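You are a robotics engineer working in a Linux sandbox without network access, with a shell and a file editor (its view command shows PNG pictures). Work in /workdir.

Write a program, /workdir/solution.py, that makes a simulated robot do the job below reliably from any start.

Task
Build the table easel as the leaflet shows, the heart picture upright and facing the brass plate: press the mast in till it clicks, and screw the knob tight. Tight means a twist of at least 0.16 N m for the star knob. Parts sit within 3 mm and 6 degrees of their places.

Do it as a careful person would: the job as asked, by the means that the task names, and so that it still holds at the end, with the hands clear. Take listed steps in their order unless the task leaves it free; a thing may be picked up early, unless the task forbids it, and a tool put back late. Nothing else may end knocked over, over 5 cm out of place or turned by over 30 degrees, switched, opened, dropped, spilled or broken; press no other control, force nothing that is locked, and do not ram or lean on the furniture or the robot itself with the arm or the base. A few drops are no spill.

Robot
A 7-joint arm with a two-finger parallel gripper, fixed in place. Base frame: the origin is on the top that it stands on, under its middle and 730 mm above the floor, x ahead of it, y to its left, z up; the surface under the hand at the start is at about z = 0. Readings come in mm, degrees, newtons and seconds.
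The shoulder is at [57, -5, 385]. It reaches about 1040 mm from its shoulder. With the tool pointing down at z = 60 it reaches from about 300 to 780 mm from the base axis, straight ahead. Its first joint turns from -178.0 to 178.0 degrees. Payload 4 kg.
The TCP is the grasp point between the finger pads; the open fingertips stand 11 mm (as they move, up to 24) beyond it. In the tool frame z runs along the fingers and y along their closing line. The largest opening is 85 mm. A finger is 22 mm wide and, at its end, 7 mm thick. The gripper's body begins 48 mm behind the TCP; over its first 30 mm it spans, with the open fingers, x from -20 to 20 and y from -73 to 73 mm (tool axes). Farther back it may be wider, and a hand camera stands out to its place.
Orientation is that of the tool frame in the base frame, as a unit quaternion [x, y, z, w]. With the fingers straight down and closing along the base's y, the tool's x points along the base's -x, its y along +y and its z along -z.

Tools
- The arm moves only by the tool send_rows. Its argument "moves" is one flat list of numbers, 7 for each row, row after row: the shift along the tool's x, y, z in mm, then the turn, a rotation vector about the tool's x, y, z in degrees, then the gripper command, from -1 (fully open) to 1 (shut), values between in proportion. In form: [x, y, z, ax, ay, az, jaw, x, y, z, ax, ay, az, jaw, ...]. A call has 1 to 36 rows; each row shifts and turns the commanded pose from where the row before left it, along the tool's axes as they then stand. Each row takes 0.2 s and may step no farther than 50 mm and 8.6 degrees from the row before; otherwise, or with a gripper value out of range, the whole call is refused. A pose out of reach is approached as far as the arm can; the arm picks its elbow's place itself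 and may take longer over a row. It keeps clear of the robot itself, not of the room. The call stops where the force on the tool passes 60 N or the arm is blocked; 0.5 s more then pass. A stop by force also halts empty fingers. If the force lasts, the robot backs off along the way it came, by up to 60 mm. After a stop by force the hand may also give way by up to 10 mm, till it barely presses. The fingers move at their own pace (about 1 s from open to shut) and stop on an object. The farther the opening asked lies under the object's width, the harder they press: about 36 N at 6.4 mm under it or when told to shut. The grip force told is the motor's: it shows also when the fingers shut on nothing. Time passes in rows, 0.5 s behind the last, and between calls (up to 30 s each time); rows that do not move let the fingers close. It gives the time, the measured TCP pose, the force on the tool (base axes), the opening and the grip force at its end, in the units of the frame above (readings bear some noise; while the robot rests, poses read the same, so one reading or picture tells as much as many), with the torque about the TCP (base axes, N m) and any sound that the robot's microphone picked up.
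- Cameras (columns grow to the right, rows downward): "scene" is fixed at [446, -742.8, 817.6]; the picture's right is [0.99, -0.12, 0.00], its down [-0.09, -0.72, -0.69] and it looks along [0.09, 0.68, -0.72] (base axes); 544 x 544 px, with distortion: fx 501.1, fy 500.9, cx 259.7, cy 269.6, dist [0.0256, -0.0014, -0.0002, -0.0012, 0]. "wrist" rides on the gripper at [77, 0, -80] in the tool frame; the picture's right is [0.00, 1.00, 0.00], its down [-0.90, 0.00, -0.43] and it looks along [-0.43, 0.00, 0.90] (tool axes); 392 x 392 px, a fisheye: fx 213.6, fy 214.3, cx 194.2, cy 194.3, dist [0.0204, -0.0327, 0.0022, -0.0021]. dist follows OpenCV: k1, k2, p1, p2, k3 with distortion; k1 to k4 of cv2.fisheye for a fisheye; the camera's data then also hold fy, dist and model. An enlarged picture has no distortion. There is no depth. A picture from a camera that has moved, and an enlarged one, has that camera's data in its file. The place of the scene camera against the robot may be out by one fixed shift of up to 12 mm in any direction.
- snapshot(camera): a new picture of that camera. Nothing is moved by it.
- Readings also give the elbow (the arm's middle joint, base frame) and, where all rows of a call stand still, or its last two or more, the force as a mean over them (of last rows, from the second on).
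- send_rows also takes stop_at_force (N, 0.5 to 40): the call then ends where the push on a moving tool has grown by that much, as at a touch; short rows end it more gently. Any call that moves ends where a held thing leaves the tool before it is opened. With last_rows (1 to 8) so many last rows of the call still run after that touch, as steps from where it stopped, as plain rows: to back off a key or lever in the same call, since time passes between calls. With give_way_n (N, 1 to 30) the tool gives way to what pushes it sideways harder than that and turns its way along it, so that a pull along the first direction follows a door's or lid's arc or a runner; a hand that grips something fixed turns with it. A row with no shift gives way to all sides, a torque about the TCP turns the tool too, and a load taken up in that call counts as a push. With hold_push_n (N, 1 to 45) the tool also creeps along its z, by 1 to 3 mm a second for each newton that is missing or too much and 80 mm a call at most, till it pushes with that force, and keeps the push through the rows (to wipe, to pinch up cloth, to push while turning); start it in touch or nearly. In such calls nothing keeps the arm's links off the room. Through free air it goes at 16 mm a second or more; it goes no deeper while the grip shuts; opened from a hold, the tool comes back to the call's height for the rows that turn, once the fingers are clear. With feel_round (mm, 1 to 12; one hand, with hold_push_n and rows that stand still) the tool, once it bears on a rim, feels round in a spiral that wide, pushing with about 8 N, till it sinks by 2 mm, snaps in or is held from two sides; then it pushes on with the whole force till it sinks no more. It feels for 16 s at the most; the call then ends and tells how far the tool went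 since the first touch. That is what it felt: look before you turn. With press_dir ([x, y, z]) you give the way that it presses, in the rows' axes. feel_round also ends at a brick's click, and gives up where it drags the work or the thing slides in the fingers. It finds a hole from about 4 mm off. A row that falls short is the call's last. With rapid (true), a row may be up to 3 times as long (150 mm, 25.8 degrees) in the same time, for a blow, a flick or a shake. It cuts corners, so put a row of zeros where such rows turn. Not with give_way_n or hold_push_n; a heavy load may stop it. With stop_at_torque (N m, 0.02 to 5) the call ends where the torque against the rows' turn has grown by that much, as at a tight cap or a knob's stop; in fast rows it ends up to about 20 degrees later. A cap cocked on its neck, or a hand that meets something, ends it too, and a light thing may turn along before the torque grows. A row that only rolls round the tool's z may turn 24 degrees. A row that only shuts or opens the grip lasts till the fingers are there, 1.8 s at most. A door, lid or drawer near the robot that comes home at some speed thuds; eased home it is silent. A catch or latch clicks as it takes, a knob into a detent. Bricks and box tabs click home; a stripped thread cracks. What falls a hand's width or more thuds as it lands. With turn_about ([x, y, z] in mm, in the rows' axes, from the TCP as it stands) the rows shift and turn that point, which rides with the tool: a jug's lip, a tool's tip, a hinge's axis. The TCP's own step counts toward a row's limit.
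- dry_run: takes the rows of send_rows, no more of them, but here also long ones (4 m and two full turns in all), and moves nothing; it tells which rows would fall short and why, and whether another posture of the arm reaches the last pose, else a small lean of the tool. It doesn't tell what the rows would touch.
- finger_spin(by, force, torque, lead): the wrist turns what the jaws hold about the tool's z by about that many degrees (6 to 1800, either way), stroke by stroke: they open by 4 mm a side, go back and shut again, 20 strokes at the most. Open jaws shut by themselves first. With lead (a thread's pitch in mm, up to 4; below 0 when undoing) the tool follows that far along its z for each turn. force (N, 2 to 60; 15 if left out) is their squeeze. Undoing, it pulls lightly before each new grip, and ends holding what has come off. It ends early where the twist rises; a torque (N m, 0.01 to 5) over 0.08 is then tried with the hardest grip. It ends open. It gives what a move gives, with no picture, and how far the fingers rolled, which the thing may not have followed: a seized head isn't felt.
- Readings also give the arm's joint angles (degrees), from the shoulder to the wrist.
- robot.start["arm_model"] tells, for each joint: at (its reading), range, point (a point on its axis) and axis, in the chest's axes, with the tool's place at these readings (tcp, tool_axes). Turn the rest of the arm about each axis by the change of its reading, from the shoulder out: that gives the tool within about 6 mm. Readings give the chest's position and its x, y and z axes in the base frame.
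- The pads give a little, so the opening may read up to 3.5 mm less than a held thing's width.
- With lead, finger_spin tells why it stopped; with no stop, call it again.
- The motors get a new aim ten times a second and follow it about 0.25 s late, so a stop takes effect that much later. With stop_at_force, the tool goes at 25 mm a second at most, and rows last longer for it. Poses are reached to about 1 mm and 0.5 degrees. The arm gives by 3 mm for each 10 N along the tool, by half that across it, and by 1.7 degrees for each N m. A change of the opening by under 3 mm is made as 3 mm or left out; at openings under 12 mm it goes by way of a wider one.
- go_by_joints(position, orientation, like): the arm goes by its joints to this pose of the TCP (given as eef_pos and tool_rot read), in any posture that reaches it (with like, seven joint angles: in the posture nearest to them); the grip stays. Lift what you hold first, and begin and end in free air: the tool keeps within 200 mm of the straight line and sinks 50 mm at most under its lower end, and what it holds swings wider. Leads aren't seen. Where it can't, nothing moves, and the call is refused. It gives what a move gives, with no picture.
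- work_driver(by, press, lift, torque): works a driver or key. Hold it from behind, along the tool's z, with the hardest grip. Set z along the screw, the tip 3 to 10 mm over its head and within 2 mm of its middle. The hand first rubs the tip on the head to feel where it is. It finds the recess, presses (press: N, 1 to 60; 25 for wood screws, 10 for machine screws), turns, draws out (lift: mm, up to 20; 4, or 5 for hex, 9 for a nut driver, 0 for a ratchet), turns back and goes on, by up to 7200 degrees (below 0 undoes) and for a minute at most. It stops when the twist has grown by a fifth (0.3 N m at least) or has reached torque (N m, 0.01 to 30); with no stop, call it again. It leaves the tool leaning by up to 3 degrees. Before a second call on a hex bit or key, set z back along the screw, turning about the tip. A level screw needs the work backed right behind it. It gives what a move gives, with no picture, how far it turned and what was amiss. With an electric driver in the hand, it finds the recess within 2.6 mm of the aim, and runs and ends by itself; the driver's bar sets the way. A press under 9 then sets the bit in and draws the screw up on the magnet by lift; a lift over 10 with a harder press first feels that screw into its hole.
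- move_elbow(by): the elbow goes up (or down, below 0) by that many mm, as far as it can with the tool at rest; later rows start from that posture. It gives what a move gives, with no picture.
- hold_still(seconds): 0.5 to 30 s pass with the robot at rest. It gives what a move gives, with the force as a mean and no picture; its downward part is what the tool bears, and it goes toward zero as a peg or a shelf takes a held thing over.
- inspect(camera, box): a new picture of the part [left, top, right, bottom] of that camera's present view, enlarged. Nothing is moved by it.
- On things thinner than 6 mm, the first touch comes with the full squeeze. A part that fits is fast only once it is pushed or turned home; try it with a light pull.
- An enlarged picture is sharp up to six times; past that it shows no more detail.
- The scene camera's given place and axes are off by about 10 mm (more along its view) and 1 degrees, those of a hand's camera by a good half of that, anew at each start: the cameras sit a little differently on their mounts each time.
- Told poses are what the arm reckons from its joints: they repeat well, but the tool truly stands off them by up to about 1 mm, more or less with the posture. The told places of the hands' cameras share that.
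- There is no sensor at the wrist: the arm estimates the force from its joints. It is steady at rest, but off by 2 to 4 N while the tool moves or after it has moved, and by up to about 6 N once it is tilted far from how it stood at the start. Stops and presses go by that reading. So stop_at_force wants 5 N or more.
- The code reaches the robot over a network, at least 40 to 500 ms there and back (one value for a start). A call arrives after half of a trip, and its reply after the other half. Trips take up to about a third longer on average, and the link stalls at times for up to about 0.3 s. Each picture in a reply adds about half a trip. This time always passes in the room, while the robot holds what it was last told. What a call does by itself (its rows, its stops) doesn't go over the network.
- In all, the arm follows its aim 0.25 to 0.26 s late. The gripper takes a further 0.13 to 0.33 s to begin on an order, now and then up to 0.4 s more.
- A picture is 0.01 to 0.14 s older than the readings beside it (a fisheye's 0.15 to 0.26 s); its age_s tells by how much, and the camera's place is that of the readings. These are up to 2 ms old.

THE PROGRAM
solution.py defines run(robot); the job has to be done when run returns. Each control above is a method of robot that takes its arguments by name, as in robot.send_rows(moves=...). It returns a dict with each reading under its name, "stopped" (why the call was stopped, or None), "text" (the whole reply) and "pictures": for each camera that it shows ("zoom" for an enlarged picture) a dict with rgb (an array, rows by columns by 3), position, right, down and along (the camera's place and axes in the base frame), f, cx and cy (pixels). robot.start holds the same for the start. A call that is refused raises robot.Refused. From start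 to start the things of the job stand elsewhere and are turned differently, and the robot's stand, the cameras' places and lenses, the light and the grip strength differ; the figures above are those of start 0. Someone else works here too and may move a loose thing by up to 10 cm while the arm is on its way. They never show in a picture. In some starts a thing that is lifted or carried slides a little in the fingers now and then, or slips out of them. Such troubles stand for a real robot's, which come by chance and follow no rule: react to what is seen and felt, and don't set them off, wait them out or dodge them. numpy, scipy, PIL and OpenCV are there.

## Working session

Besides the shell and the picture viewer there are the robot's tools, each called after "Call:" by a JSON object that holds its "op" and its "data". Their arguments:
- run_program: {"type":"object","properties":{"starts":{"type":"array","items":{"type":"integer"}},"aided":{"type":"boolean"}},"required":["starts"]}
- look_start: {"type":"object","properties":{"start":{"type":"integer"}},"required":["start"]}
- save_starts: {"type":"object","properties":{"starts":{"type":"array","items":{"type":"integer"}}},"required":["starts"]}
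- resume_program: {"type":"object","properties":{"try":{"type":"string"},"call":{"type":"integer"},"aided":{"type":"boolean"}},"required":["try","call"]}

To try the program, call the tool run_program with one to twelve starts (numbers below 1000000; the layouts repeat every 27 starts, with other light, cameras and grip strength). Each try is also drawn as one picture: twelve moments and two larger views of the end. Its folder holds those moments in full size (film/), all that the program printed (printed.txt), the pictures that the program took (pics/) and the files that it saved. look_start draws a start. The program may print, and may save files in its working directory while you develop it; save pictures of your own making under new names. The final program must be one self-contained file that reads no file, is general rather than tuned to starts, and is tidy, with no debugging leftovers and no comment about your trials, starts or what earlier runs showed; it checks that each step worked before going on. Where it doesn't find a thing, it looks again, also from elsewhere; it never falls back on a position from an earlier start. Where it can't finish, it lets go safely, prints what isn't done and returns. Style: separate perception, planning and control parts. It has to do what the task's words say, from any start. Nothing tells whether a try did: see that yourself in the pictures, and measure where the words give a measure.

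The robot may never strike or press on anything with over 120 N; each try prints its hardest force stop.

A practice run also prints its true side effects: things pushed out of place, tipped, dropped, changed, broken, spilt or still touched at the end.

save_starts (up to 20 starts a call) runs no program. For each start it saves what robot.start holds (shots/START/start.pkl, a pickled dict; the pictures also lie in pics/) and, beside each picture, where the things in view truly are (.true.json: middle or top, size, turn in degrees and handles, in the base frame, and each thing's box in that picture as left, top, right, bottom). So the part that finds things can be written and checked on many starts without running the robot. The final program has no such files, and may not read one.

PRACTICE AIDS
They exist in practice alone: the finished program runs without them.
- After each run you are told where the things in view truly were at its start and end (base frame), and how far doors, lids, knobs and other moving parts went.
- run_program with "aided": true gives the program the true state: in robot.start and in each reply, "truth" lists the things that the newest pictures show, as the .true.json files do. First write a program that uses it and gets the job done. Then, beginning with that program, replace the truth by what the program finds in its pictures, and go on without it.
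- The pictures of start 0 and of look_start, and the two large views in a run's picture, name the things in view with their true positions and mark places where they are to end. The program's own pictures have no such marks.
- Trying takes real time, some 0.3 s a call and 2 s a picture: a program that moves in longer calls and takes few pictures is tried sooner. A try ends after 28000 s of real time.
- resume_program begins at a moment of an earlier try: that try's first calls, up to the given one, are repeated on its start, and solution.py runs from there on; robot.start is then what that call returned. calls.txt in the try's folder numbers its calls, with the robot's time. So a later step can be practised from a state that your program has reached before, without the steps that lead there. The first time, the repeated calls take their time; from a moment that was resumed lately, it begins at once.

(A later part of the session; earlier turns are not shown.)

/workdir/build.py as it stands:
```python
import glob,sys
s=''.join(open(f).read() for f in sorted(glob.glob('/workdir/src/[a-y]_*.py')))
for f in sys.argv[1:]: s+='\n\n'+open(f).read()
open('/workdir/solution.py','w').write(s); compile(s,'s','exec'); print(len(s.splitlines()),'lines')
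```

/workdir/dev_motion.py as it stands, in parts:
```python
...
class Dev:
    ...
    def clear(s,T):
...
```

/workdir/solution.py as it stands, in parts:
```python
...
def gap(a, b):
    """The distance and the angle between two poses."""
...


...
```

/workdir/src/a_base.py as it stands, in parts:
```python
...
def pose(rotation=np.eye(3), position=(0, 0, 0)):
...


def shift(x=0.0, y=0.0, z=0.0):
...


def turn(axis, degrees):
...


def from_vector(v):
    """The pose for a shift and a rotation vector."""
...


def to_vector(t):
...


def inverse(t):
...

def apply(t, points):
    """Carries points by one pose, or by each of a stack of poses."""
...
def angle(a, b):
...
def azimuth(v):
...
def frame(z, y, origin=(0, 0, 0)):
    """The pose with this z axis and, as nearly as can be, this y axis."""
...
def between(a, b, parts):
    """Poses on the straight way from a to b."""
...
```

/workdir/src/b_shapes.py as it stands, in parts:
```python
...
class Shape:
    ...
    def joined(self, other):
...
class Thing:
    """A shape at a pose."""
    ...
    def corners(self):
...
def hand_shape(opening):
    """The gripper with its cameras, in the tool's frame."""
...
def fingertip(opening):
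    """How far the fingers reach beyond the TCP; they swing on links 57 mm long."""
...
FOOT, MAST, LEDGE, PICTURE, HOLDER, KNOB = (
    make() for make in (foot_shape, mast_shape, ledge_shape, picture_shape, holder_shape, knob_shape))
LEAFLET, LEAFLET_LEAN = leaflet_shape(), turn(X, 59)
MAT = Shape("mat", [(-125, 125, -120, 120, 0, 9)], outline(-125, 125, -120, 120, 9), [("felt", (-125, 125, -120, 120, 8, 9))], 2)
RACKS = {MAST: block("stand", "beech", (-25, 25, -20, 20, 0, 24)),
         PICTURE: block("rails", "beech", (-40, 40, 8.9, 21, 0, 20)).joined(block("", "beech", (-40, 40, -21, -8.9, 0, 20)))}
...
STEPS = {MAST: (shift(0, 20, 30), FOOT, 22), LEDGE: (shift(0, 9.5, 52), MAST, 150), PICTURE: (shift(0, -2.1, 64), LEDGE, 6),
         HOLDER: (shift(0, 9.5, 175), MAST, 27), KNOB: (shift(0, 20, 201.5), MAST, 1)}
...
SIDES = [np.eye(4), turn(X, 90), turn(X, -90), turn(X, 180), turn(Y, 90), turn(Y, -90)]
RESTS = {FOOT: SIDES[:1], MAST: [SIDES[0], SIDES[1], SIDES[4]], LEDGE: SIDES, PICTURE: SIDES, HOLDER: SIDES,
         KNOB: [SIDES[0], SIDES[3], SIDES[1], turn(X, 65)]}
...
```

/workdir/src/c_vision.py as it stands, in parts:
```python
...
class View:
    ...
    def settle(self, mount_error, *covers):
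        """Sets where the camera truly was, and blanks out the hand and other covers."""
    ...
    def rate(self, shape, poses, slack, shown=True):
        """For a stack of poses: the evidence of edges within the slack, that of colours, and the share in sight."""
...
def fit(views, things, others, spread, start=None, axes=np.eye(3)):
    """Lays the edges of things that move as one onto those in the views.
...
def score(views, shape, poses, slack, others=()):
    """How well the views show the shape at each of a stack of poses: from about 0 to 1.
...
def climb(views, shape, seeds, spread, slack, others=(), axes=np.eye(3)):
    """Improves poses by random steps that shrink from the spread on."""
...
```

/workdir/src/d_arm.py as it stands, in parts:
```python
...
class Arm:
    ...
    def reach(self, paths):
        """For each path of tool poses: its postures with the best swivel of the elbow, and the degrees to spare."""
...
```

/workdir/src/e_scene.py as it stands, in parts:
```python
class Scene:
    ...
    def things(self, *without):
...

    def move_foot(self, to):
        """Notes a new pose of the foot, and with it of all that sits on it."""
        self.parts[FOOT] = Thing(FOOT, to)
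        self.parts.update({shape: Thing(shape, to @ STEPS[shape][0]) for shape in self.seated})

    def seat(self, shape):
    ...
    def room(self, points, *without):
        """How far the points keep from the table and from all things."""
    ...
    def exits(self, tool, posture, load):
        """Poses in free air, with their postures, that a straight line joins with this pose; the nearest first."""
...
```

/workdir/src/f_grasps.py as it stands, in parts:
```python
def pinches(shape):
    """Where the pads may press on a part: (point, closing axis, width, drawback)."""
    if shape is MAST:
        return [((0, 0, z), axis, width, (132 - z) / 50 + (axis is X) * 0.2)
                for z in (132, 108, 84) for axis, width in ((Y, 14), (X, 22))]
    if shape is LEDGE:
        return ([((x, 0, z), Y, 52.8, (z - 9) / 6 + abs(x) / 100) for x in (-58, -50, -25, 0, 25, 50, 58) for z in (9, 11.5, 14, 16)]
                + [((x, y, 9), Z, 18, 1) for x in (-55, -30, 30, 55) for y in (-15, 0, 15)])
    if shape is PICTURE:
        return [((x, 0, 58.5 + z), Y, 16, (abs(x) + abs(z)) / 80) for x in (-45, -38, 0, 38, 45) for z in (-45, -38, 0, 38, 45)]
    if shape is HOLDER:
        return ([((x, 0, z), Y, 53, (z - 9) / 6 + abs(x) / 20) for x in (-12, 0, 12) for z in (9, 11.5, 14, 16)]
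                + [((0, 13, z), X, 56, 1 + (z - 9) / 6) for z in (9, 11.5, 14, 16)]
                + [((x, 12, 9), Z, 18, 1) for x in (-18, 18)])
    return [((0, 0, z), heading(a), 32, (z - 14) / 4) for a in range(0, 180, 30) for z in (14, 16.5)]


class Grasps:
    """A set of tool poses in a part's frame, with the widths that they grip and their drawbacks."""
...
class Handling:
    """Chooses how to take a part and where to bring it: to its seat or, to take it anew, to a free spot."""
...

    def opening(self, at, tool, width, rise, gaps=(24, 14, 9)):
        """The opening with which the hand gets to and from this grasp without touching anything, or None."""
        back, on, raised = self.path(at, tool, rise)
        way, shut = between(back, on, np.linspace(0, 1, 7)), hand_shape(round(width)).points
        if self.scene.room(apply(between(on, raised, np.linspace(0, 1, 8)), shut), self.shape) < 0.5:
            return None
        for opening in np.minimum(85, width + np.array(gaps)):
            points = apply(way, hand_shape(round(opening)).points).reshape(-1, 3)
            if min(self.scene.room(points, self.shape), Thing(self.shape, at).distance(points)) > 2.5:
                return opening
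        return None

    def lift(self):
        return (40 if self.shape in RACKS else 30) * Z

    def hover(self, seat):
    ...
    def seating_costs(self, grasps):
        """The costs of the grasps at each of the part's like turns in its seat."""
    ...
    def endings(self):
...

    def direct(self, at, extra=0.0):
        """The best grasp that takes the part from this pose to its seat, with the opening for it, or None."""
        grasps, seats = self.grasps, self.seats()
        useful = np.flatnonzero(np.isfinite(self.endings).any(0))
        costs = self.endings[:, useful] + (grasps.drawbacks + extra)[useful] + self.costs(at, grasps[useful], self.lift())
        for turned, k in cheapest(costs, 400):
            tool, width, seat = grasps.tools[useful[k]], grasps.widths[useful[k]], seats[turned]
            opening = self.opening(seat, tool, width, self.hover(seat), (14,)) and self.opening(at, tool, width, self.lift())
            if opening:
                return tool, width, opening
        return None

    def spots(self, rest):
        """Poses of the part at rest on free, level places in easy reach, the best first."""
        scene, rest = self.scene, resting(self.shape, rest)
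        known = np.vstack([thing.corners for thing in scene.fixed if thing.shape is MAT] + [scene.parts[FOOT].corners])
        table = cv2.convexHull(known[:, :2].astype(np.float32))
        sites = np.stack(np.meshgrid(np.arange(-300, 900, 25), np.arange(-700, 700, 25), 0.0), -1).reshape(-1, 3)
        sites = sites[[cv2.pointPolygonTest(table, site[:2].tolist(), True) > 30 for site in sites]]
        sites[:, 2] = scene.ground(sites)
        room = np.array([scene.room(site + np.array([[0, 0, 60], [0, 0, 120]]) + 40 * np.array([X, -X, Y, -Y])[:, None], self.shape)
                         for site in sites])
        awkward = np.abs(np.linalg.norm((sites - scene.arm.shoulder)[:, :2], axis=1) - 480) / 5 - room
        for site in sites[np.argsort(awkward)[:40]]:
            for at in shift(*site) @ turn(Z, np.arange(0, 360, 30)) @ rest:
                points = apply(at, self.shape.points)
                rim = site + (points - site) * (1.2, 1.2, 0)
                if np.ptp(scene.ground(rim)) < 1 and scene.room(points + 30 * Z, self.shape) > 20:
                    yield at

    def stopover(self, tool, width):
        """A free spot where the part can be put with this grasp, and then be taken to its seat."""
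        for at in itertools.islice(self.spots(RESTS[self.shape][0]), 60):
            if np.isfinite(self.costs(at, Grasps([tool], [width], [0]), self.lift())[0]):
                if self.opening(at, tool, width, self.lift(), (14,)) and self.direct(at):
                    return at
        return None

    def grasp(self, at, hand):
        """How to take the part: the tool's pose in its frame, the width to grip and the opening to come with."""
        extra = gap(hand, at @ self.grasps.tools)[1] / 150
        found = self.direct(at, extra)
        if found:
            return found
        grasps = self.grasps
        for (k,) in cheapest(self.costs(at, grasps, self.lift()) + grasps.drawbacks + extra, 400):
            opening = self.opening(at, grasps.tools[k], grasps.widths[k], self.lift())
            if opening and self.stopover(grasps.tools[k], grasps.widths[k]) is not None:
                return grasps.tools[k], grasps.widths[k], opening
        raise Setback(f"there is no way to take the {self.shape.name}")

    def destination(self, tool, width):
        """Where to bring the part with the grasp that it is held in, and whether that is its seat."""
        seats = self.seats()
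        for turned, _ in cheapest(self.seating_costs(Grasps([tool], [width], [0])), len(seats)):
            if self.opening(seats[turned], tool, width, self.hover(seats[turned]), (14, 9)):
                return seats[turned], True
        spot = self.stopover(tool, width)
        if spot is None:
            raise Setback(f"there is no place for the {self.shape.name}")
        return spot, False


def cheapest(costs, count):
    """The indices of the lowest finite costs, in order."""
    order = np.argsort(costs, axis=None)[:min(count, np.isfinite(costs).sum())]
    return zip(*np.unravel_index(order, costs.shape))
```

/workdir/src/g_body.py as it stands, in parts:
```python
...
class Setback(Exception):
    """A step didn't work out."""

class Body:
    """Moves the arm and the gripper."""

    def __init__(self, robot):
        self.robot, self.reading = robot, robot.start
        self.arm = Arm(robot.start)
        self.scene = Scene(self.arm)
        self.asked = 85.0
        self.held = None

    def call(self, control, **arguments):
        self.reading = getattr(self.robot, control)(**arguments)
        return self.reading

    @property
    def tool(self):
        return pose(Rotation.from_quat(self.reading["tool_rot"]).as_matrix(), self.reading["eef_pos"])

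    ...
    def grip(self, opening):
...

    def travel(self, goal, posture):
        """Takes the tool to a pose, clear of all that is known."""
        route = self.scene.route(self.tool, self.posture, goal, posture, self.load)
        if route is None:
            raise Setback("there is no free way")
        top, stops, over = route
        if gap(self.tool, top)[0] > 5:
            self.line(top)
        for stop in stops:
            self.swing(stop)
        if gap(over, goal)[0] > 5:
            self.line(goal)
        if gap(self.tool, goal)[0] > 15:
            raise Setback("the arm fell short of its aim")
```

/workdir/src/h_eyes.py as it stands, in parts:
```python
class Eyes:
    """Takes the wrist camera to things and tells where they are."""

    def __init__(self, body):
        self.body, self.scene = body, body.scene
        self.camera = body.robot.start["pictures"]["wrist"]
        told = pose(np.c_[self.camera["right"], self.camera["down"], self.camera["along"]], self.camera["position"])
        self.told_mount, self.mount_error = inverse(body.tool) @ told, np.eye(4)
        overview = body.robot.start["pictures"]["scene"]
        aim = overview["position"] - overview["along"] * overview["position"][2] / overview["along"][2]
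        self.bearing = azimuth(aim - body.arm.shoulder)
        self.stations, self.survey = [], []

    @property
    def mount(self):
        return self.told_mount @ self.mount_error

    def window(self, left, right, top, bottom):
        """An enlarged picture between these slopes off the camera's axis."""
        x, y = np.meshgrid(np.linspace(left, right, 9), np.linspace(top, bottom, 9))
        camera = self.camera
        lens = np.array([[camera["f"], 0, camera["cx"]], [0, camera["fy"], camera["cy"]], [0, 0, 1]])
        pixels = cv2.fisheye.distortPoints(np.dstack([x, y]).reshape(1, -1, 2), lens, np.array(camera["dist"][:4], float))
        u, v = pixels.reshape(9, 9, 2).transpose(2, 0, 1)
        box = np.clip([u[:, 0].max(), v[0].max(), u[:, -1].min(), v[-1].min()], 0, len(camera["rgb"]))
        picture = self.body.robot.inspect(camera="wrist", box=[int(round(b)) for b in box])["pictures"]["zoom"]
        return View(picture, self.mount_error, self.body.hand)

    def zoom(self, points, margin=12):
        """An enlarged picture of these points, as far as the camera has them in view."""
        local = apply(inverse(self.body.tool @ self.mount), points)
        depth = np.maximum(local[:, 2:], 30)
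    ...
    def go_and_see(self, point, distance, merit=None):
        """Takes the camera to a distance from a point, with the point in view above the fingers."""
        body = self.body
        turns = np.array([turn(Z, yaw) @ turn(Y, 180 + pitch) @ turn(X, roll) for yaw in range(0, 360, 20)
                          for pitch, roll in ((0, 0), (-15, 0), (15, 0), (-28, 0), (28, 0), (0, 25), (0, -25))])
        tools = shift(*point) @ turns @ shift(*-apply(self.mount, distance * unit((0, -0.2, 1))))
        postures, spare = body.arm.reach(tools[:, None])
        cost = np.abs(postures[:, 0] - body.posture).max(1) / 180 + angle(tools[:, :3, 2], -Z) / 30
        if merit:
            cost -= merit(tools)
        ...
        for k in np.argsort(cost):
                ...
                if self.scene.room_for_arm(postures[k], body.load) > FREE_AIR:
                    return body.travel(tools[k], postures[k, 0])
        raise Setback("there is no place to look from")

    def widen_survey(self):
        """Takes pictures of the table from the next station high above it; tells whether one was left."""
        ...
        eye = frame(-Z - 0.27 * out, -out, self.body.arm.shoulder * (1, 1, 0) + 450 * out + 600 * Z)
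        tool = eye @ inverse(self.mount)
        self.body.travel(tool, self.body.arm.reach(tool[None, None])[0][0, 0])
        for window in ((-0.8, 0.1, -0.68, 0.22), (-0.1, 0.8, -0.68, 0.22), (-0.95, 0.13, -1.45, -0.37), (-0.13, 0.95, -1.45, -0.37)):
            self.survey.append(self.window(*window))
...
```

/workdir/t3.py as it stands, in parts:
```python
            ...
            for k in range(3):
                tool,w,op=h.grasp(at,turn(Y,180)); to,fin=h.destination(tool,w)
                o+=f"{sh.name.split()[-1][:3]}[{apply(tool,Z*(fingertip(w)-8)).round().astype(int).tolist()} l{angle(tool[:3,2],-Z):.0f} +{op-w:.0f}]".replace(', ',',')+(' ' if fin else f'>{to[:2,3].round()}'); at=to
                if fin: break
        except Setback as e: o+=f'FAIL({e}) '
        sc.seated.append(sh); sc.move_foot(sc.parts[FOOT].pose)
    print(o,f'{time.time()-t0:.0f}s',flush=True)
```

```bash
cd /workdir; python3 - <<'E'
s=open('src/f_grasps.py').read()
s=s.replace('''        return [((x, 0, 58.5 + z), Y, 16, (abs(x) + abs(z)) / 80) for x in (-45, -38, 0, 38, 45) for z in (-45, -38, 0, 38, 45)]''',
'''        return [((x, 0, 58.5 + z), Y, 16, (abs(abs(x) - 38) + abs(abs(z) - 25)) / 40)
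                for x in (-46, -39, -20, 20, 39, 46) for z in (-44, -25, 25, 44)]''')
a=s.index('    def opening(self'); b=s.index('    def lift(self')
s=s[:a]+'''    def play(self, at, tool, width, rise, least=0):
        """The widest play of the fingers with which the hand gets to and from this grasp freely, or 0."""
        back, on, raised = self.path(at, tool, rise)
        way, shut = between(back, on, np.linspace(0, 1, 7)), hand_shape(round(width)).points
        if self.scene.room(apply(between(on, raised, np.linspace(0, 1, 8)), shut), self.shape) < 0.5:
            return 0
        for play, margin in PLAYS:
            points = apply(way, hand_shape(round(min(85, width + play))).points).reshape(-1, 3)
            low = points[:, 2] < self.scene.table + 16
            if play >= least and min(self.scene.room(points[~low], self.shape) - margin + 2, self.scene.room(points, self.shape),
                                     Thing(self.shape, at).distance(points)) > 2:
                return play
        return 0

'''+s[b:]
a=s.index('    def direct(self'); b=s.index('    def spots(self')
s=s[:a]+'''    def direct(self, at, extra=0.0):
        """The best grasp that takes the part from this pose to its seat, with the fingers' play, or None."""
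        grasps, seats, found = self.grasps, self.seats(), []
        useful = np.flatnonzero(np.isfinite(self.endings).any(0))
        costs = self.endings[:, useful] + (grasps.drawbacks + extra)[useful] + self.costs(at, grasps[useful], self.lift())
        for turned, k in cheapest(costs, 400):
            if found and costs[turned, k] > min(cost for cost, _ in found):
                break
            tool, width, seat = grasps.tools[useful[k]], grasps.widths[useful[k]], seats[turned]
            play = self.play(seat, tool, width, self.hover(seat), 14) and self.play(at, tool, width, self.lift())
            if play:
                found.append((costs[turned, k] + (PLAYS[0][0] - play) / 10, (tool, width, play)))
        return min(found, key=lambda f: f[0])[1] if found else None

'''+s[b:]
a=s.index('    def stopover(self'); b=s.index('def cheapest(')
s=s[:a]+'''    def stopover(self, tool, width):
        """A free spot where the part can be put with this grasp, and then be taken to its seat."""
        for at in itertools.islice(self.spots(RESTS[self.shape][0]), 60):
            if np.isfinite(self.costs(at, Grasps([tool], [width], [0]), self.lift())[0]):
                if self.play(at, tool, width, self.lift(), 14) and self.direct(at):
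                    return at
        return None

    def askew(self, at):
        """Level grasps across the part at a slant, for a part out of square reach; it swings round as they shut."""
        grasps = self.grasps[np.abs((at @ self.grasps.tools)[:, 2, 1]) < 0.5]
        on = at @ grasps.tools
        pads = on[:, :3, 3] + on[:, :3, 2] * (fingertip(grasps.widths)[:, None] - 8)
        level = frame(np.cross(on[:, :3, 0], on[:, :3, 1] * (1, 1, 0)), on[:, :3, 1] * (1, 1, 0))
        slants = np.array([0, 14, -14, 22, -22, 29, -29])
        tools = pose(position=pads) @ turn(Z, slants)[:, None] @ level @ inverse(pose(position=pads) @ pose(on[:, :3, :3])) @ on
        return Grasps((inverse(at) @ tools).reshape(-1, 4, 4), np.tile(grasps.widths, len(slants)),
                      (grasps.drawbacks + np.abs(slants)[:, None] / 5).ravel())

    def grasp(self, at, hand):
        """How to take the part: the tool's pose in its frame, the width to grip and the play to come with."""
        extra = gap(hand, at @ self.grasps.tools)[1] / 150
        found = self.direct(at, extra)
        if found:
            return found
        for grasps in (self.grasps, self.askew(at)):
            costs = self.costs(at, grasps, self.lift()) + grasps.drawbacks + gap(hand, at @ grasps.tools)[1] / 150
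            for (k,) in cheapest(costs, 400):
                tool, width = grasps.tools[k], grasps.widths[k]
                play = self.play(at, tool, width, self.lift())
                if play and (grasps is not self.grasps or self.stopover(tool, width) is not None):
                    return tool, width, play
        raise Setback(f"there is no way to take the {self.shape.name}")

    def destination(self, tool, width, hand):
        """Where to bring the part with the grasp that it is held in, and whether that is its seat."""
        seats = self.seats()
        costs = self.seating_costs(Grasps([tool], [width], [0]))[:, 0] + gap(hand, seats @ tool)[1] / 150
        for (turned,) in cheapest(costs, len(seats)):
            if self.play(seats[turned], tool, width, self.hover(seats[turned])):
                return seats[turned], True
        spot = self.stopover(tool, width)
        if spot is None:
            raise Setback(f"there is no place for the {self.shape.name}")
        return spot, False


# By how much the fingers open beyond a part's width, and how far the hand then has to keep from other things.
PLAYS = ((32, 10), (24, 7), (14, 5), (9, 2))


'''+s[b:]
open('src/f_grasps.py','w').write(s)
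s=open('t3.py').read()
s=s.replace('h.destination(tool,w)','h.destination(tool,w,at@tool)').replace('+{op-w:.0f}','+{op:.0f}')
open('t3.py','w').write(s)

s=open('src/g_body.py').read()
s=s.replace('''        self.reading = getattr(self.robot, control)(**arguments)
        return self.reading
''','''        self.reading = getattr(self.robot, control)(**arguments)
        if self.held and self.opening < self.held_width - 6:
            self.scene.parts[self.held.shape], self.held = self.cargo[0], None
            raise Slipped("it slipped out of the fingers")
        return self.reading
''').replace('''        self.held = None

''','''        self.held, self.held_width = None, 0.0

''').replace('''class Body:''','''class Slipped(Setback):
    """The held part is gone."""


class Body:''').replace('''    @property
    def load(self):''','''    @property
    def force(self):
        return np.array(self.reading["contact_force"], float)

    @property
    def cargo(self):
        """What the hand holds, if anything, at its pose in the room."""
        return [Thing(self.held.shape, self.tool @ self.held.pose)] if self.held else []

    @property
    def load(self):''').replace('''    def travel(self, goal, posture):
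        """Takes the tool to a pose, clear of all that is known."""
''','''    def travel(self, path):
        """Takes the tool, clear of all that is known, to the first pose of a path that it is to follow from there."""
        goal, posture = path[0], self.arm.reach(path[None])[0][0, 0]
''')
open('src/g_body.py','w').write(s)

s=open('src/h_eyes.py').read()
s=s.replace('return body.travel(tools[k], postures[k, 0])','return body.travel(tools[k, None])')
s=s.replace('''        tool = eye @ inverse(self.mount)
        self.body.travel(tool, self.body.arm.reach(tool[None, None])[0][0, 0])
''','''        self.body.travel((eye @ inverse(self.mount))[None])
''')
s=s.replace('''    """Takes the wrist camera to things and tells where they are."""
''','''    """Takes the wrist camera to things and tells where they are."""

    SURE, SEEN = 0.33, 0.2
''')
s+='''
    def scan(self, shape, rests, ground, centre=(0, 0, 0), radius=1050):
        """The pose of a shape in the survey, which is widened until the shape shows clearly; or None."""
        while True:
            for view in self.survey:
                view.settle(self.mount_error, *(t for t in self.scene.things() if t.shape is not MAT))
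            merit, at = search(self.survey, shape, rests, ground, centre, radius)
            if merit > self.SURE or not self.widen_survey():
                return at if merit > self.SEEN else None

    def take_stock(self):
        """Finds everything on the table."""
        scene = self.scene
        self.widen_survey()
        self.widen_survey()
        leaflet = self.scan(LEAFLET, [LEAFLET_LEAN], scene.ground)
        if leaflet is not None:
            scene.fixed.append(Thing(LEAFLET, leaflet))
        for shape in (FOOT, PICTURE, MAST, LEDGE, HOLDER, KNOB):
            if shape in RACKS:
                at = self.scan(shape.joined(RACKS[shape]), SIDES[:1], lambda _: scene.table + MAT.high[2])
            else:
                at = self.scan(shape, SIDES[:1], scene.ground)
            if at is not None:
                scene.parts[shape] = Thing(shape, at)
            if shape is FOOT:
                self.calibrate()
            elif shape in RACKS and at is not None:
                scene.fixed.append(Thing(RACKS[shape], at))
                mat = self.scan(MAT, SIDES[:1], lambda _: scene.table, at[:3, 3], 160)
                if mat is not None:
                    scene.fixed.append(Thing(MAT, shift(*mat[:2, 3], scene.table) @ turn(Z, azimuth(mat[:3, 0]))))

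    def calibrate(self):
        """Learns how the camera sits on the hand by looking at the foot from several sides."""
        sightings, turns = [], []

        def novelty(tools):
            every = np.concatenate([np.broadcast_to(turns[-3:], (len(tools), len(turns[-3:]), 3, 3)), tools[:, None, :3, :3]], 1)
            every = every - every.mean(1, keepdims=True)
            return -0.5 * np.linalg.inv(np.einsum("nkij,nkil->njl", every, every) + 0.03 * np.eye(3)).trace(0, 1, 2)

        if FOOT not in self.scene.parts:
            self.recover(FOOT)
        for distance in (480, 260, 330, 260) * 3:
            self.go_and_see(self.scene.parts[FOOT].middle, distance, novelty if turns else None)
            view = self.look(FOOT)
            if view is None:
                self.recover(FOOT)
                continue
            turns.append(self.body.tool[:3, :3])
            sightings.append((view, *fit([view], [self.scene.parts[FOOT]], [], (10, 10, 10, 3, 3, 3))))
            if len(sightings) >= 4:
                error, foot, misfit = mount_error(sightings[-4:], self.scene.parts[FOOT])
                if misfit < 4.5:
                    self.mount_error, self.scene.table = error, foot[2, 3]
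                    return self.scene.move_foot(foot)
        raise Setback("the views of the foot don't agree")

    def look(self, shape):
        """Looks closely at a part from where the hand is, and notes its pose; gives the view, or None if it's gone."""
        scene = self.scene
        for _ in range(3):
            thing, riders = scene.parts[shape], [scene.parts[s] for s in scene.seated if shape is FOOT]
            view = self.zoom(np.vstack([t.corners for t in [thing] + riders]))
            rest = min(RESTS[shape], key=lambda r: angle(r[2, :3], thing.pose[2, :3]))
            others = scene.things(shape) + self.body.cargo
            merit, at = search([view], shape, [rest], scene.ground, thing.middle, 50, [thing.pose], others)
            if merit < self.SEEN:
                return None
            scene.place(shape, at)
            if np.linalg.norm(scene.parts[shape].middle - thing.middle) < 16:
                break
        return view

    def recover(self, shape):
        """Finds a part that isn't where it was thought to be: first near that place, then anywhere."""
        scene = self.scene
        last = scene.parts.pop(shape, None)
        views = []
        for distance in (430, 520) if last else ():
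            place, before = last.middle * (1, 1, 0), self.body.tool
            self.go_and_see(place, distance, (lambda tools: gap(before, tools)[1] / 60) if views else None)
            views.append(self.window(-0.52, 0.52, -0.72, 0.32))
            views[-1].settle(self.mount_error, *self.body.cargo, *(t for t in scene.things() if t.shape is LEAFLET))
            merit, at = search(views, shape, RESTS[shape], scene.ground, place, 260, (), scene.things())
            if merit > self.SURE:
                return scene.place(shape, at)
        self.stations, self.survey = [], []
        self.widen_survey()
        at = self.scan(shape, RESTS[shape], scene.ground)
        if at is None:
            raise Setback(f"the {shape.name} is nowhere to be seen")
        return scene.place(shape, at)

    def look_in_hand(self, guesses=()):
        """Measures how the part sits between the pads; without other guesses it can only have slid along them."""
        body, (cargo,) = self.body, self.body.cargo
        view, axes = self.zoom(cargo.corners), body.tool[:3, :3]
        swing = 4 if cargo.shape.radius > 50 else 2
        spread = np.array((5, 3, 5, 5, 5, 5) if len(guesses) else (2.5, 0.3, 2.5, 0.4, swing, 0.4))
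        seeds = body.tool @ np.array([body.held.pose, *guesses])
        seeds = climb([view], cargo.shape, np.repeat(seeds, 4, 0), 1.5 * spread, 6, axes=axes)
        found = [fit([view], [Thing(cargo.shape, at) if len(guesses) else cargo], [], spread, at, axes)[0]
                 for at in [*seeds, cargo.pose]]
        merits = score([view], cargo.shape, np.array(found), 0.3)
        if merits.max() > self.SEEN / 2:
            body.held = Thing(cargo.shape, inverse(body.tool) @ found[merits.argmax()])

    def look_at_easel(self):
        """Measures the foot and what sits on it; gives the view, or None if the foot is gone."""
        scene, believed = self.scene, self.scene.parts[FOOT].pose
        view = self.look(FOOT)
        if view is None:
            return None
        seen = scene.parts[FOOT].pose
        if np.linalg.norm((seen - believed)[:2, 3]) > 2.5 or gap(seen, believed)[1] > 1.5:
            believed = shift(*seen[:2, 3], believed[2, 3]) @ turn(Z, azimuth(seen[:3, 0]))
        scene.move_foot(believed)
        easel = [scene.parts[shape] for shape in [FOOT] + scene.seated]
        others = scene.things(FOOT, *scene.seated) + self.body.cargo
        scene.move_foot(fit([view], easel, others, (1, 1, 0.8, 0.15, 0.15, 0.5), seen)[0])
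        for shape in scene.seated:
            others = scene.things(shape) + self.body.cargo
            spread = (0.4, 0.4, 0.4, 0.4, 0.4, 0.7 if shape is MAST else 1.5)
            scene.parts[shape] = Thing(shape, fit([view], [scene.parts[shape]], others, spread)[0])
        return view

    def sits(self, shape, seat):
        """Whether the part shows at this pose on the easel; where it shows near it, that is noted."""
        scene = self.scene
        scene.parts[shape] = Thing(shape, scene.parts[FOOT].pose @ seat)
        self.look_at_easel()
        thing, others = Thing(shape, scene.parts[FOOT].pose @ seat), scene.things(shape)
        view = self.zoom(thing.corners)
        seeds = thing.pose @ turn(Z, np.arange(0, 60, 10) * (shape is KNOB))
        seeds = [*seeds, *climb([view], shape, seeds, np.array((2, 2, 3, 2, 2, 2)), 4, others)]
        found = np.array([fit([view], [Thing(shape, at)], others, (2, 2, 2, 1.5, 1.5, 3))[0] for at in seeds[5:]])
        merits = score([view], shape, found, 0.3, others)
        at = found[merits.argmax()]
        scene.parts[shape] = Thing(shape, at)
        off = np.linalg.norm(scene.parts[shape].middle - thing.middle)
        return merits.max() > self.SEEN / 2 and off < 2.5 and angle(at[:3, 2], thing.pose[:3, 2]) < 4
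'''
open('src/h_eyes.py','w').write(s)
s=open('src/e_scene.py').read()
s=s.replace('''    def move_foot(self, to):
        """Notes a new pose of the foot, and with it of all that sits on it."""
        self.parts[FOOT] = Thing(FOOT, to)
        self.parts.update({shape: Thing(shape, to @ STEPS[shape][0]) for shape in self.seated})
''','''    def place(self, shape, at):
        """Notes the pose of a part; the foot takes along all that sits on it."""
        self.parts[shape] = Thing(shape, at)
        if shape is FOOT:
            self.parts.update({rider: Thing(rider, at @ STEPS[rider][0]) for rider in self.seated})
''')
open('src/e_scene.py','w').write(s)
for f in ('src/h_eyes.py','t3.py'):
    s=open(f).read().replace('.move_foot(','.place(FOOT, '); open(f,'w').write(s)
E
cat > src/i_job.py <<'E'


class Builder:
    """Does the steps of the leaflet."""

    TRIES = 8
    DITHER = ((0, 0), (0, 0), (1.2, 0), (-1.2, 0), (0, 1.2), (0, -1.2))
    LEAD, TIGHT_HEIGHT, TWIST = 1.25, 194, 0.28

    def __init__(self, robot):
        self.body = Body(robot)
        self.scene, self.eyes = self.body.scene, Eyes(self.body)
        self.misses = 0

    def build(self):
        body = self.body
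        body.line(shift(z=max(0, 350 - body.tool[2, 3])) @ body.tool)
        self.eyes.take_stock()
        for shape in STEPS:
            self.mount(shape)
            print(f"The {shape.name} is in place.")

    def mount(self, shape):
        """Works on a part until it sits in its place."""
        self.misses, lost = 0, shape not in self.scene.parts
        for _ in range(self.TRIES):
            try:
                if lost:
                    self.eyes.recover(shape)
                    lost = False
                if not self.body.held:
                    self.pick(shape)
                if self.bring(shape):
                    return self.scene.seated.append(shape)
            except Setback as setback:
                print(f"The {shape.name}: {setback}.")
                lost = isinstance(setback, Slipped) or not (self.body.held or shape in self.scene.parts)
        raise Setback(f"the {shape.name} could not be fitted")

    def near(self, goal):
        distance, swing = gap(self.body.tool, goal)
        return distance < 22 and swing < 12

    def pick(self, shape):
        body, scene, looked = self.body, self.scene, False
        for _ in range(5):
            handling, at = Handling(scene, shape), scene.parts[shape].pose
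            tool, width, play = handling.grasp(at, body.tool)
            path = handling.path(at, tool, handling.lift())
            if looked and self.near(path[0]):
                break
            body.travel(path)
            body.grip(width + play)
            looked = self.eyes.look(shape) is not None
            if not looked:
                self.eyes.recover(shape)
        else:
            raise Setback("it keeps showing elsewhere")
        body.grip(width + play)
        body.line(path[0])
        body.line(path[1], stop_at_force=12)
        if gap(body.tool, path[1])[0] > 3.5:
            body.line(path[0], 100)
            raise Setback("the hand met something on the way to it")
        body.grip(0)
        squarely = min(handling.grasps.tools, key=lambda t: np.abs(apply(t, [X * 20, Y * 20, Z * 20]) - apply(tool, [X * 20, Y * 20, Z * 20])).sum())
        askew = gap(squarely, tool)[1] > 1
        if not -4 < body.opening - width < (30 if askew else 3):
            body.grip(width + play)
            body.line(path[0], 100)
            raise Setback("the fingers didn't shut on it")
        shut_on = inverse(body.tool) @ at
        body.held, body.held_width = Thing(shape, shut_on if askew else between_pads(shut_on, tool)), width
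        del scene.parts[shape]
        body.line(path[2], 80)
        self.eyes.look_in_hand([inverse(squarely)] if askew else ())

    def bring(self, shape):
        """Puts the held part in its seat or, if its grasp doesn't suit that, on a free spot; tells whether it sits."""
        body, scene, looked = self.body, self.scene, False
        for _ in range(5):
            handling, tool = Handling(scene, shape), inverse(body.held.pose)
            goal, final = handling.destination(tool, body.held_width, body.tool)
            rise = handling.hover(goal) if final else handling.lift()
            path = handling.path(goal, tool, rise)[::-1]
            if looked and self.near(path[0]):
                break
            body.travel(path)
            self.eyes.look_in_hand()
            looked = not final or self.eyes.look_at_easel() is not None
            if not looked:
                self.eyes.recover(FOOT)
        else:
            raise Setback("its place keeps showing elsewhere")
        play = min(handling.play(goal, tool, body.held_width, rise), 24)
        if not final:
            self.lower(goal, 3, slack=4)
            self.let_go(play)
            return False
        self.lower(goal @ shift(*self.DITHER[self.misses % len(self.DITHER)]), STEPS[shape][2], slack=3 if shape is MAST else 2)
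        seat = STEPS[shape][0]
        if shape is MAST:
            self.press_home(goal)
        if shape is KNOB:
            self.screw()
            seat = shift(*seat[:2, 3], self.TIGHT_HEIGHT)
        self.let_go(play)
        if not self.eyes.sits(shape, seat):
            raise Setback("it doesn't show in its place")
        return True

    def lower(self, goal, entry, slack):
        """Lowers the held part along the goal's z axis until it bears; it meets its mate at the entry's height."""
        body, up, aside = self.body, goal[:3, 2], np.zeros(3)

        def tool_at(height):
            return pose(position=height * up + aside) @ goal @ inverse(body.held.pose)

        body.line(tool_at(entry + 14), 60)
        body.line(tool_at(entry + 4), 40)
        self.unloaded = body.force
        for force in (9, 12, 15):
            body.line(tool_at(-2.5), stop_at_force=force)
            height = (body.cargo[0].pose - goal)[:3, 3] @ up
            if height < slack:
                return
            push = body.force - self.unloaded
            aside += np.clip(0.15 * (push - (push @ up) * up), -1, 1)
            body.line(tool_at(height + 4), 30)
        self.misses += 1
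        body.line(tool_at(entry + Handling.HOVER), 50)
        raise Setback(f"it stuck {height:.0f} mm above its place")

    def press_home(self, goal):
        """Presses the mast down until its catch clicks."""
        body = self.body
        for force in (22, 14, 14):
            if body.reading.get("heard"):
                return
            body.line(pose(position=-10 * goal[:3, 2]) @ body.tool, 8, stop_at_force=force)
        if not body.reading.get("heard"):
            self.ease()
            body.line(pose(position=Handling(self.scene, MAST).hover(goal)) @ body.tool, stop_at_force=10)
            raise Setback("it didn't click")

    def screw(self):
        """Turns the knob down the stud until it is tight."""
        body = self.body
        self.ease(4)
        knob, top = body.cargo[0], body.tool[2, 3]
        self.scene.parts[KNOB], body.held = knob, None
        for _ in range(6):
            reply = body.call("finger_spin", by=900, force=15, torque=self.TWIST, lead=self.LEAD)
            if "twist" in (reply["stopped"] or "") and top - body.tool[2, 3] > 5:
                return
        raise Setback("it doesn't get tight")

    def ease(self, keep=2):
        """Takes the push off the part, but for so many newtons."""
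        body = self.body
        body.line(shift(z=max(0, 0.3 * (body.force[2] - self.unloaded[2] - keep))) @ body.tool, 20)

    def let_go(self, play):
        body = self.body
        if body.held:
            self.ease()
            self.scene.parts[body.held.shape], body.held = body.cargo[0], None
        body.grip(body.held_width + play)
        body.line(body.tool @ shift(z=-Handling.BACK), 100)

    def finish(self):
        """Puts down whatever is still held, and takes the hand clear."""
        body = self.body
        try:
            if body.held:
                handling, tool = Handling(self.scene, body.held.shape), inverse(body.held.pose)
                spot = handling.stopover(tool, body.held_width)
                if spot is not None:
                    body.travel(handling.path(spot, tool, handling.lift())[::-1])
                self.unloaded = body.force
                body.line(shift(z=self.scene.table - 2 - body.cargo[0].corners[:, 2].min()) @ body.tool, stop_at_force=8)
                self.let_go(14)
            for _, free, _ in self.scene.exits(body.tool, body.posture, body.load):
                if self.scene.room(apply(free, body.load)) > 45:
                    body.line(free)
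                    break
        except Setback as setback:
            print(f"Clearing the hand: {setback}.")


def between_pads(seen, grasp):
    """The pose of a part in the tool's frame once the pads have squared and centred it for a grasp."""
    slide = to_vector(seen @ grasp) * (1, 0, 1, 0, 1, 0)
    return from_vector(slide) @ inverse(grasp)


def run(robot):
    builder = Builder(robot)
    try:
        builder.build()
    except (Setback, robot.Refused) as trouble:
        missing = ", ".join(shape.name for shape in STEPS if shape not in builder.scene.seated)
        print(f"Giving up: {trouble}. Not fitted: {missing}.")
    builder.finish()
E
cat > dev_log.py <<'E'
# ---- development wrapper ----
import pickle,time,os,traceback,builtins
np.set_printoptions(precision=1,suppress=True,linewidth=200)
_L=open('log.txt','w'); _S={'truth':{},'views':[],'t':0}
SCREW=globals().get('SCREW',True)
NM={'foot':'easel foot','mast':'easel mast','ledge':'easel ledge','picture':'heart picture','top holder':'top holder','star knob':'star knob'}
def L(*a): builtins.print(f"{_S['t']:5.0f}",*a,file=_L,flush=True)
def print(*a):
    L('PRINT',*a)
    if 'is in place' not in str(a[0]): builtins.print(f"{_S['t']:.0f}s",*a)
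def err(shape,at):
    t=_S['truth'].get(NM.get(shape.name))
    if t is None or at is None: return ''
    return f"err {apply(at,shape.middle)-t['centre']} yaw {(azimuth(at[:3,0])-t['yaw']+180/shape.turns)%(360/shape.turns)-180/shape.turns:.1f} tilt {angle(at[:3,2],Z):.1f}/{t['tilt']}"
_search=search
def search(views,shape,*a,**k):
    t0=time.process_time(); m,at=_search(views,shape,*a,**k)
    L(f"  search {shape.name} n={len(views)} v{len(_S['views'])-1} {m:.2f}",None if at is None else apply(at,shape.middle),err(shape,at),f"{time.process_time()-t0:.0f}s"); _S['views'][-1][2].append((shape.name,at)); return m,at
_me=mount_error
def mount_error(*a):
    r=_me(*a); L('  mount',to_vector(r[0]),'misfit',round(r[2],1),err(FOOT,r[1])); return r
def wrap(cls,name,after):
    f=getattr(cls,name)
    def g(s,*a,**k):
        pre=(s.body.held.pose if getattr(getattr(s,'body',None),'held',None) else None); r=f(s,*a,**k); after(s,a,r,pre); return r
    setattr(cls,name,g)
def _w(s,a,r,pre): _S['views'].append(({'rgb':r.rgb.astype('u1'),'f':r.lens[0,0],'cx':r.lens[0,2],'cy':r.lens[1,2],'right':r.told[:3,0],'down':r.told[:3,1],'along':r.told[:3,2],'position':r.told[:3,3]},(s.mount_error,s.body.tool,s.body.opening,[(t.shape.name,t.pose) for t in s.scene.things()],[(t.shape.name,t.pose) for t in s.body.cargo]),[])); _S['v']=r
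wrap(Eyes,'window',_w)
def _h(s,a,r,pre):
    c=s.body.cargo[0]; P=pose(position=apply(pre,c.shape.middle)); _S['views'][-1][2].append((c.shape.name,c.pose))
    L(f"  in hand v{len(_S['views'])-1}",to_vector(inverse(P)@s.body.held.pose@inverse(pre)@P),_S['v'].rate(c.shape,c.pose[None],.3)[:,0].round(2).tolist(),err(c.shape,c.pose))
wrap(Eyes,'look_in_hand',_h)
def _e(s,a,r,pre):
    F=s.scene.parts[FOOT].pose; _S['views'][-1][2][:]=[(h.name,s.scene.parts[h].pose) for h in [FOOT]+s.scene.seated]
    L('  easel',err(FOOT,F),*[f"{h.name} {to_vector(inverse(F@STEPS[h][0])@s.scene.parts[h].pose)}" for h in s.scene.seated])
wrap(Eyes,'look_at_easel',_e)
def _s(s,a,r,pre):
    p=s.scene.parts[a[0]].pose; _S['views'][-1][2].append((a[0].name,p))
    L(f"  sits v{len(_S['views'])-1}",r,to_vector(inverse(s.scene.parts[FOOT].pose@a[1])@p),f"{score([_S['v']],a[0],p[None],.3,s.scene.things(a[0]))[0]:.2f}",err(a[0],p))
wrap(Eyes,'sits',_s)
wrap(Handling,'grasp',lambda s,a,r,p:L('GRASP',s.shape.name,apply(r[0],Z*(fingertip(r[1])-8)),f"lean {angle((a[0]@r[0])[:3,2],-Z):.0f} w{r[1]} +{r[2]}"))
wrap(Handling,'destination',lambda s,a,r,p:L('DEST',r[0][:3,3],r[1]))
_line=Body.line
def line(s,goal,speed=200,**k):
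    d=gap(s.tool,goal)[0]
    try: return _line(s,goal,speed,**k)
    finally: L(f"    line {d:.0f}",k or '','off',(s.tool-goal)[:3,3],f"{gap(s.tool,goal)[1]:.1f} F",s.force,(s.reading['stopped'] or '')[:70],s.reading.get('heard') or '')
Body.line=line
if not SCREW:
    def _scr(s):
        s.ease(4); s.scene.parts[KNOB],s.body.held=s.body.cargo[0],None; s.TIGHT_HEIGHT=201.3
        s.body.call("finger_spin",by=60,force=15,torque=s.TWIST,lead=s.LEAD)
    Builder.screw=_scr
_run=run
def run(robot):
    class R:
        Refused=robot.Refused; start=robot.start
        def __getattr__(s,k):
            def f(**a):
                try: r=getattr(robot,k)(**a)
                except robot.Refused as e: L('    REFUSED',k,e); raise
                _S['t']=r.get('clock',_S['t'])
                for t in r.get('truth',[]): _S['truth'][t['name']]=t
                if k=='go_by_joints': L('    swing',np.array(r['eef_pos']).round(),np.array(r['joint angles']).round(),'dq',np.abs(np.array(r['joint angles'])-a['like']).max().round(),r['stopped'] or '',r.get('heard') or '')
                elif k=='finger_spin': L('    spin',r['eef_pos'],r['stopped'],'|',' '.join(l for l in r['text'].splitlines() if 'roll' in l)[:250])
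                elif k=='send_rows' and not any(a['moves'][:6]): L('    grip',r['gripper_width'],r['grasp_force'],r['contact_force'],r.get('heard') or '')
                return r
            return f
    try: _run(R())
    except Exception: L(traceback.format_exc()); builtins.print(traceback.format_exc()[-500:])
    pickle.dump(_S['views'],open('views.pkl','wb'))
E
echo 'SCREW=False' > dev_noscrew.py
python3 build.py dev_noscrew.py dev_log.py
export OMP_NUM_THREADS=1 OPENBLAS_NUM_THREADS=1; (timeout 500 python3 t3.py 2 7 13 21 > /tmp/o1 2>&1 ) & timeout 500 python3 t3.py 22 25 26 > /tmp/o2 2>&1; wait; cat /tmp/o1 /tmp/o2
```

```text
1544 lines
 2 mas[[0,0,132] l0 +32] led[[25,0,14] l30 +32] pic[[-39,0,84] l0 +32] hol[[0,0,9] l0 +32] kno[[0,0,14] l0 +32]  5s
 7 mas[[0,0,132] l0 +32] led[[50,0,12] l15 +32] pic[[-39,0,84] l0 +32] hol[[0,0,9] l0 +32] kno[[0,0,14] l15 +24]>[ 500. -150.]kno[[0,0,14] l0 +32]  14s
13 mas[[0,0,132] l0 +32] led[[50,0,12] l15 +32] pic[[-39,0,84] l22 +32]>[525. -50.]pic[[39,0,84] l0 +32] hol[[0,0,9] l0 +32] kno[[0,0,14] l0 +32]  3s
21 mas[[0,0,132] l0 +32] led[[50,0,12] l15 +32] pic[[-39,0,84] l0 +32] hol[[0,0,12] l8 +32] kno[[0,0,14] l0 +32]  4s
22 mas[[0,0,132] l0 +32] led[[-50,0,16] l45 +24]>[525.  75.]led[[-50,0,12] l15 +32] pic[[39,0,84] l0 +32] hol[[0,0,11] l15 +32] kno[[0,0,14] l0 +32]  4s
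25 mas[[0,0,132] l0 +32] led[[50,0,12] l15 +32] pic[[-39,0,84] l0 +32] hol[[0,0,9] l0 +32] kno[[0,0,14] l0 +32]  4s
26 mas[[0,0,132] l0 +32] led[[-58,0,12] l15 +9] pic[[-39,0,84] l8 +32] hol[[0,0,9] l0 +32] kno[[0,0,14] l0 +32]  5s
```

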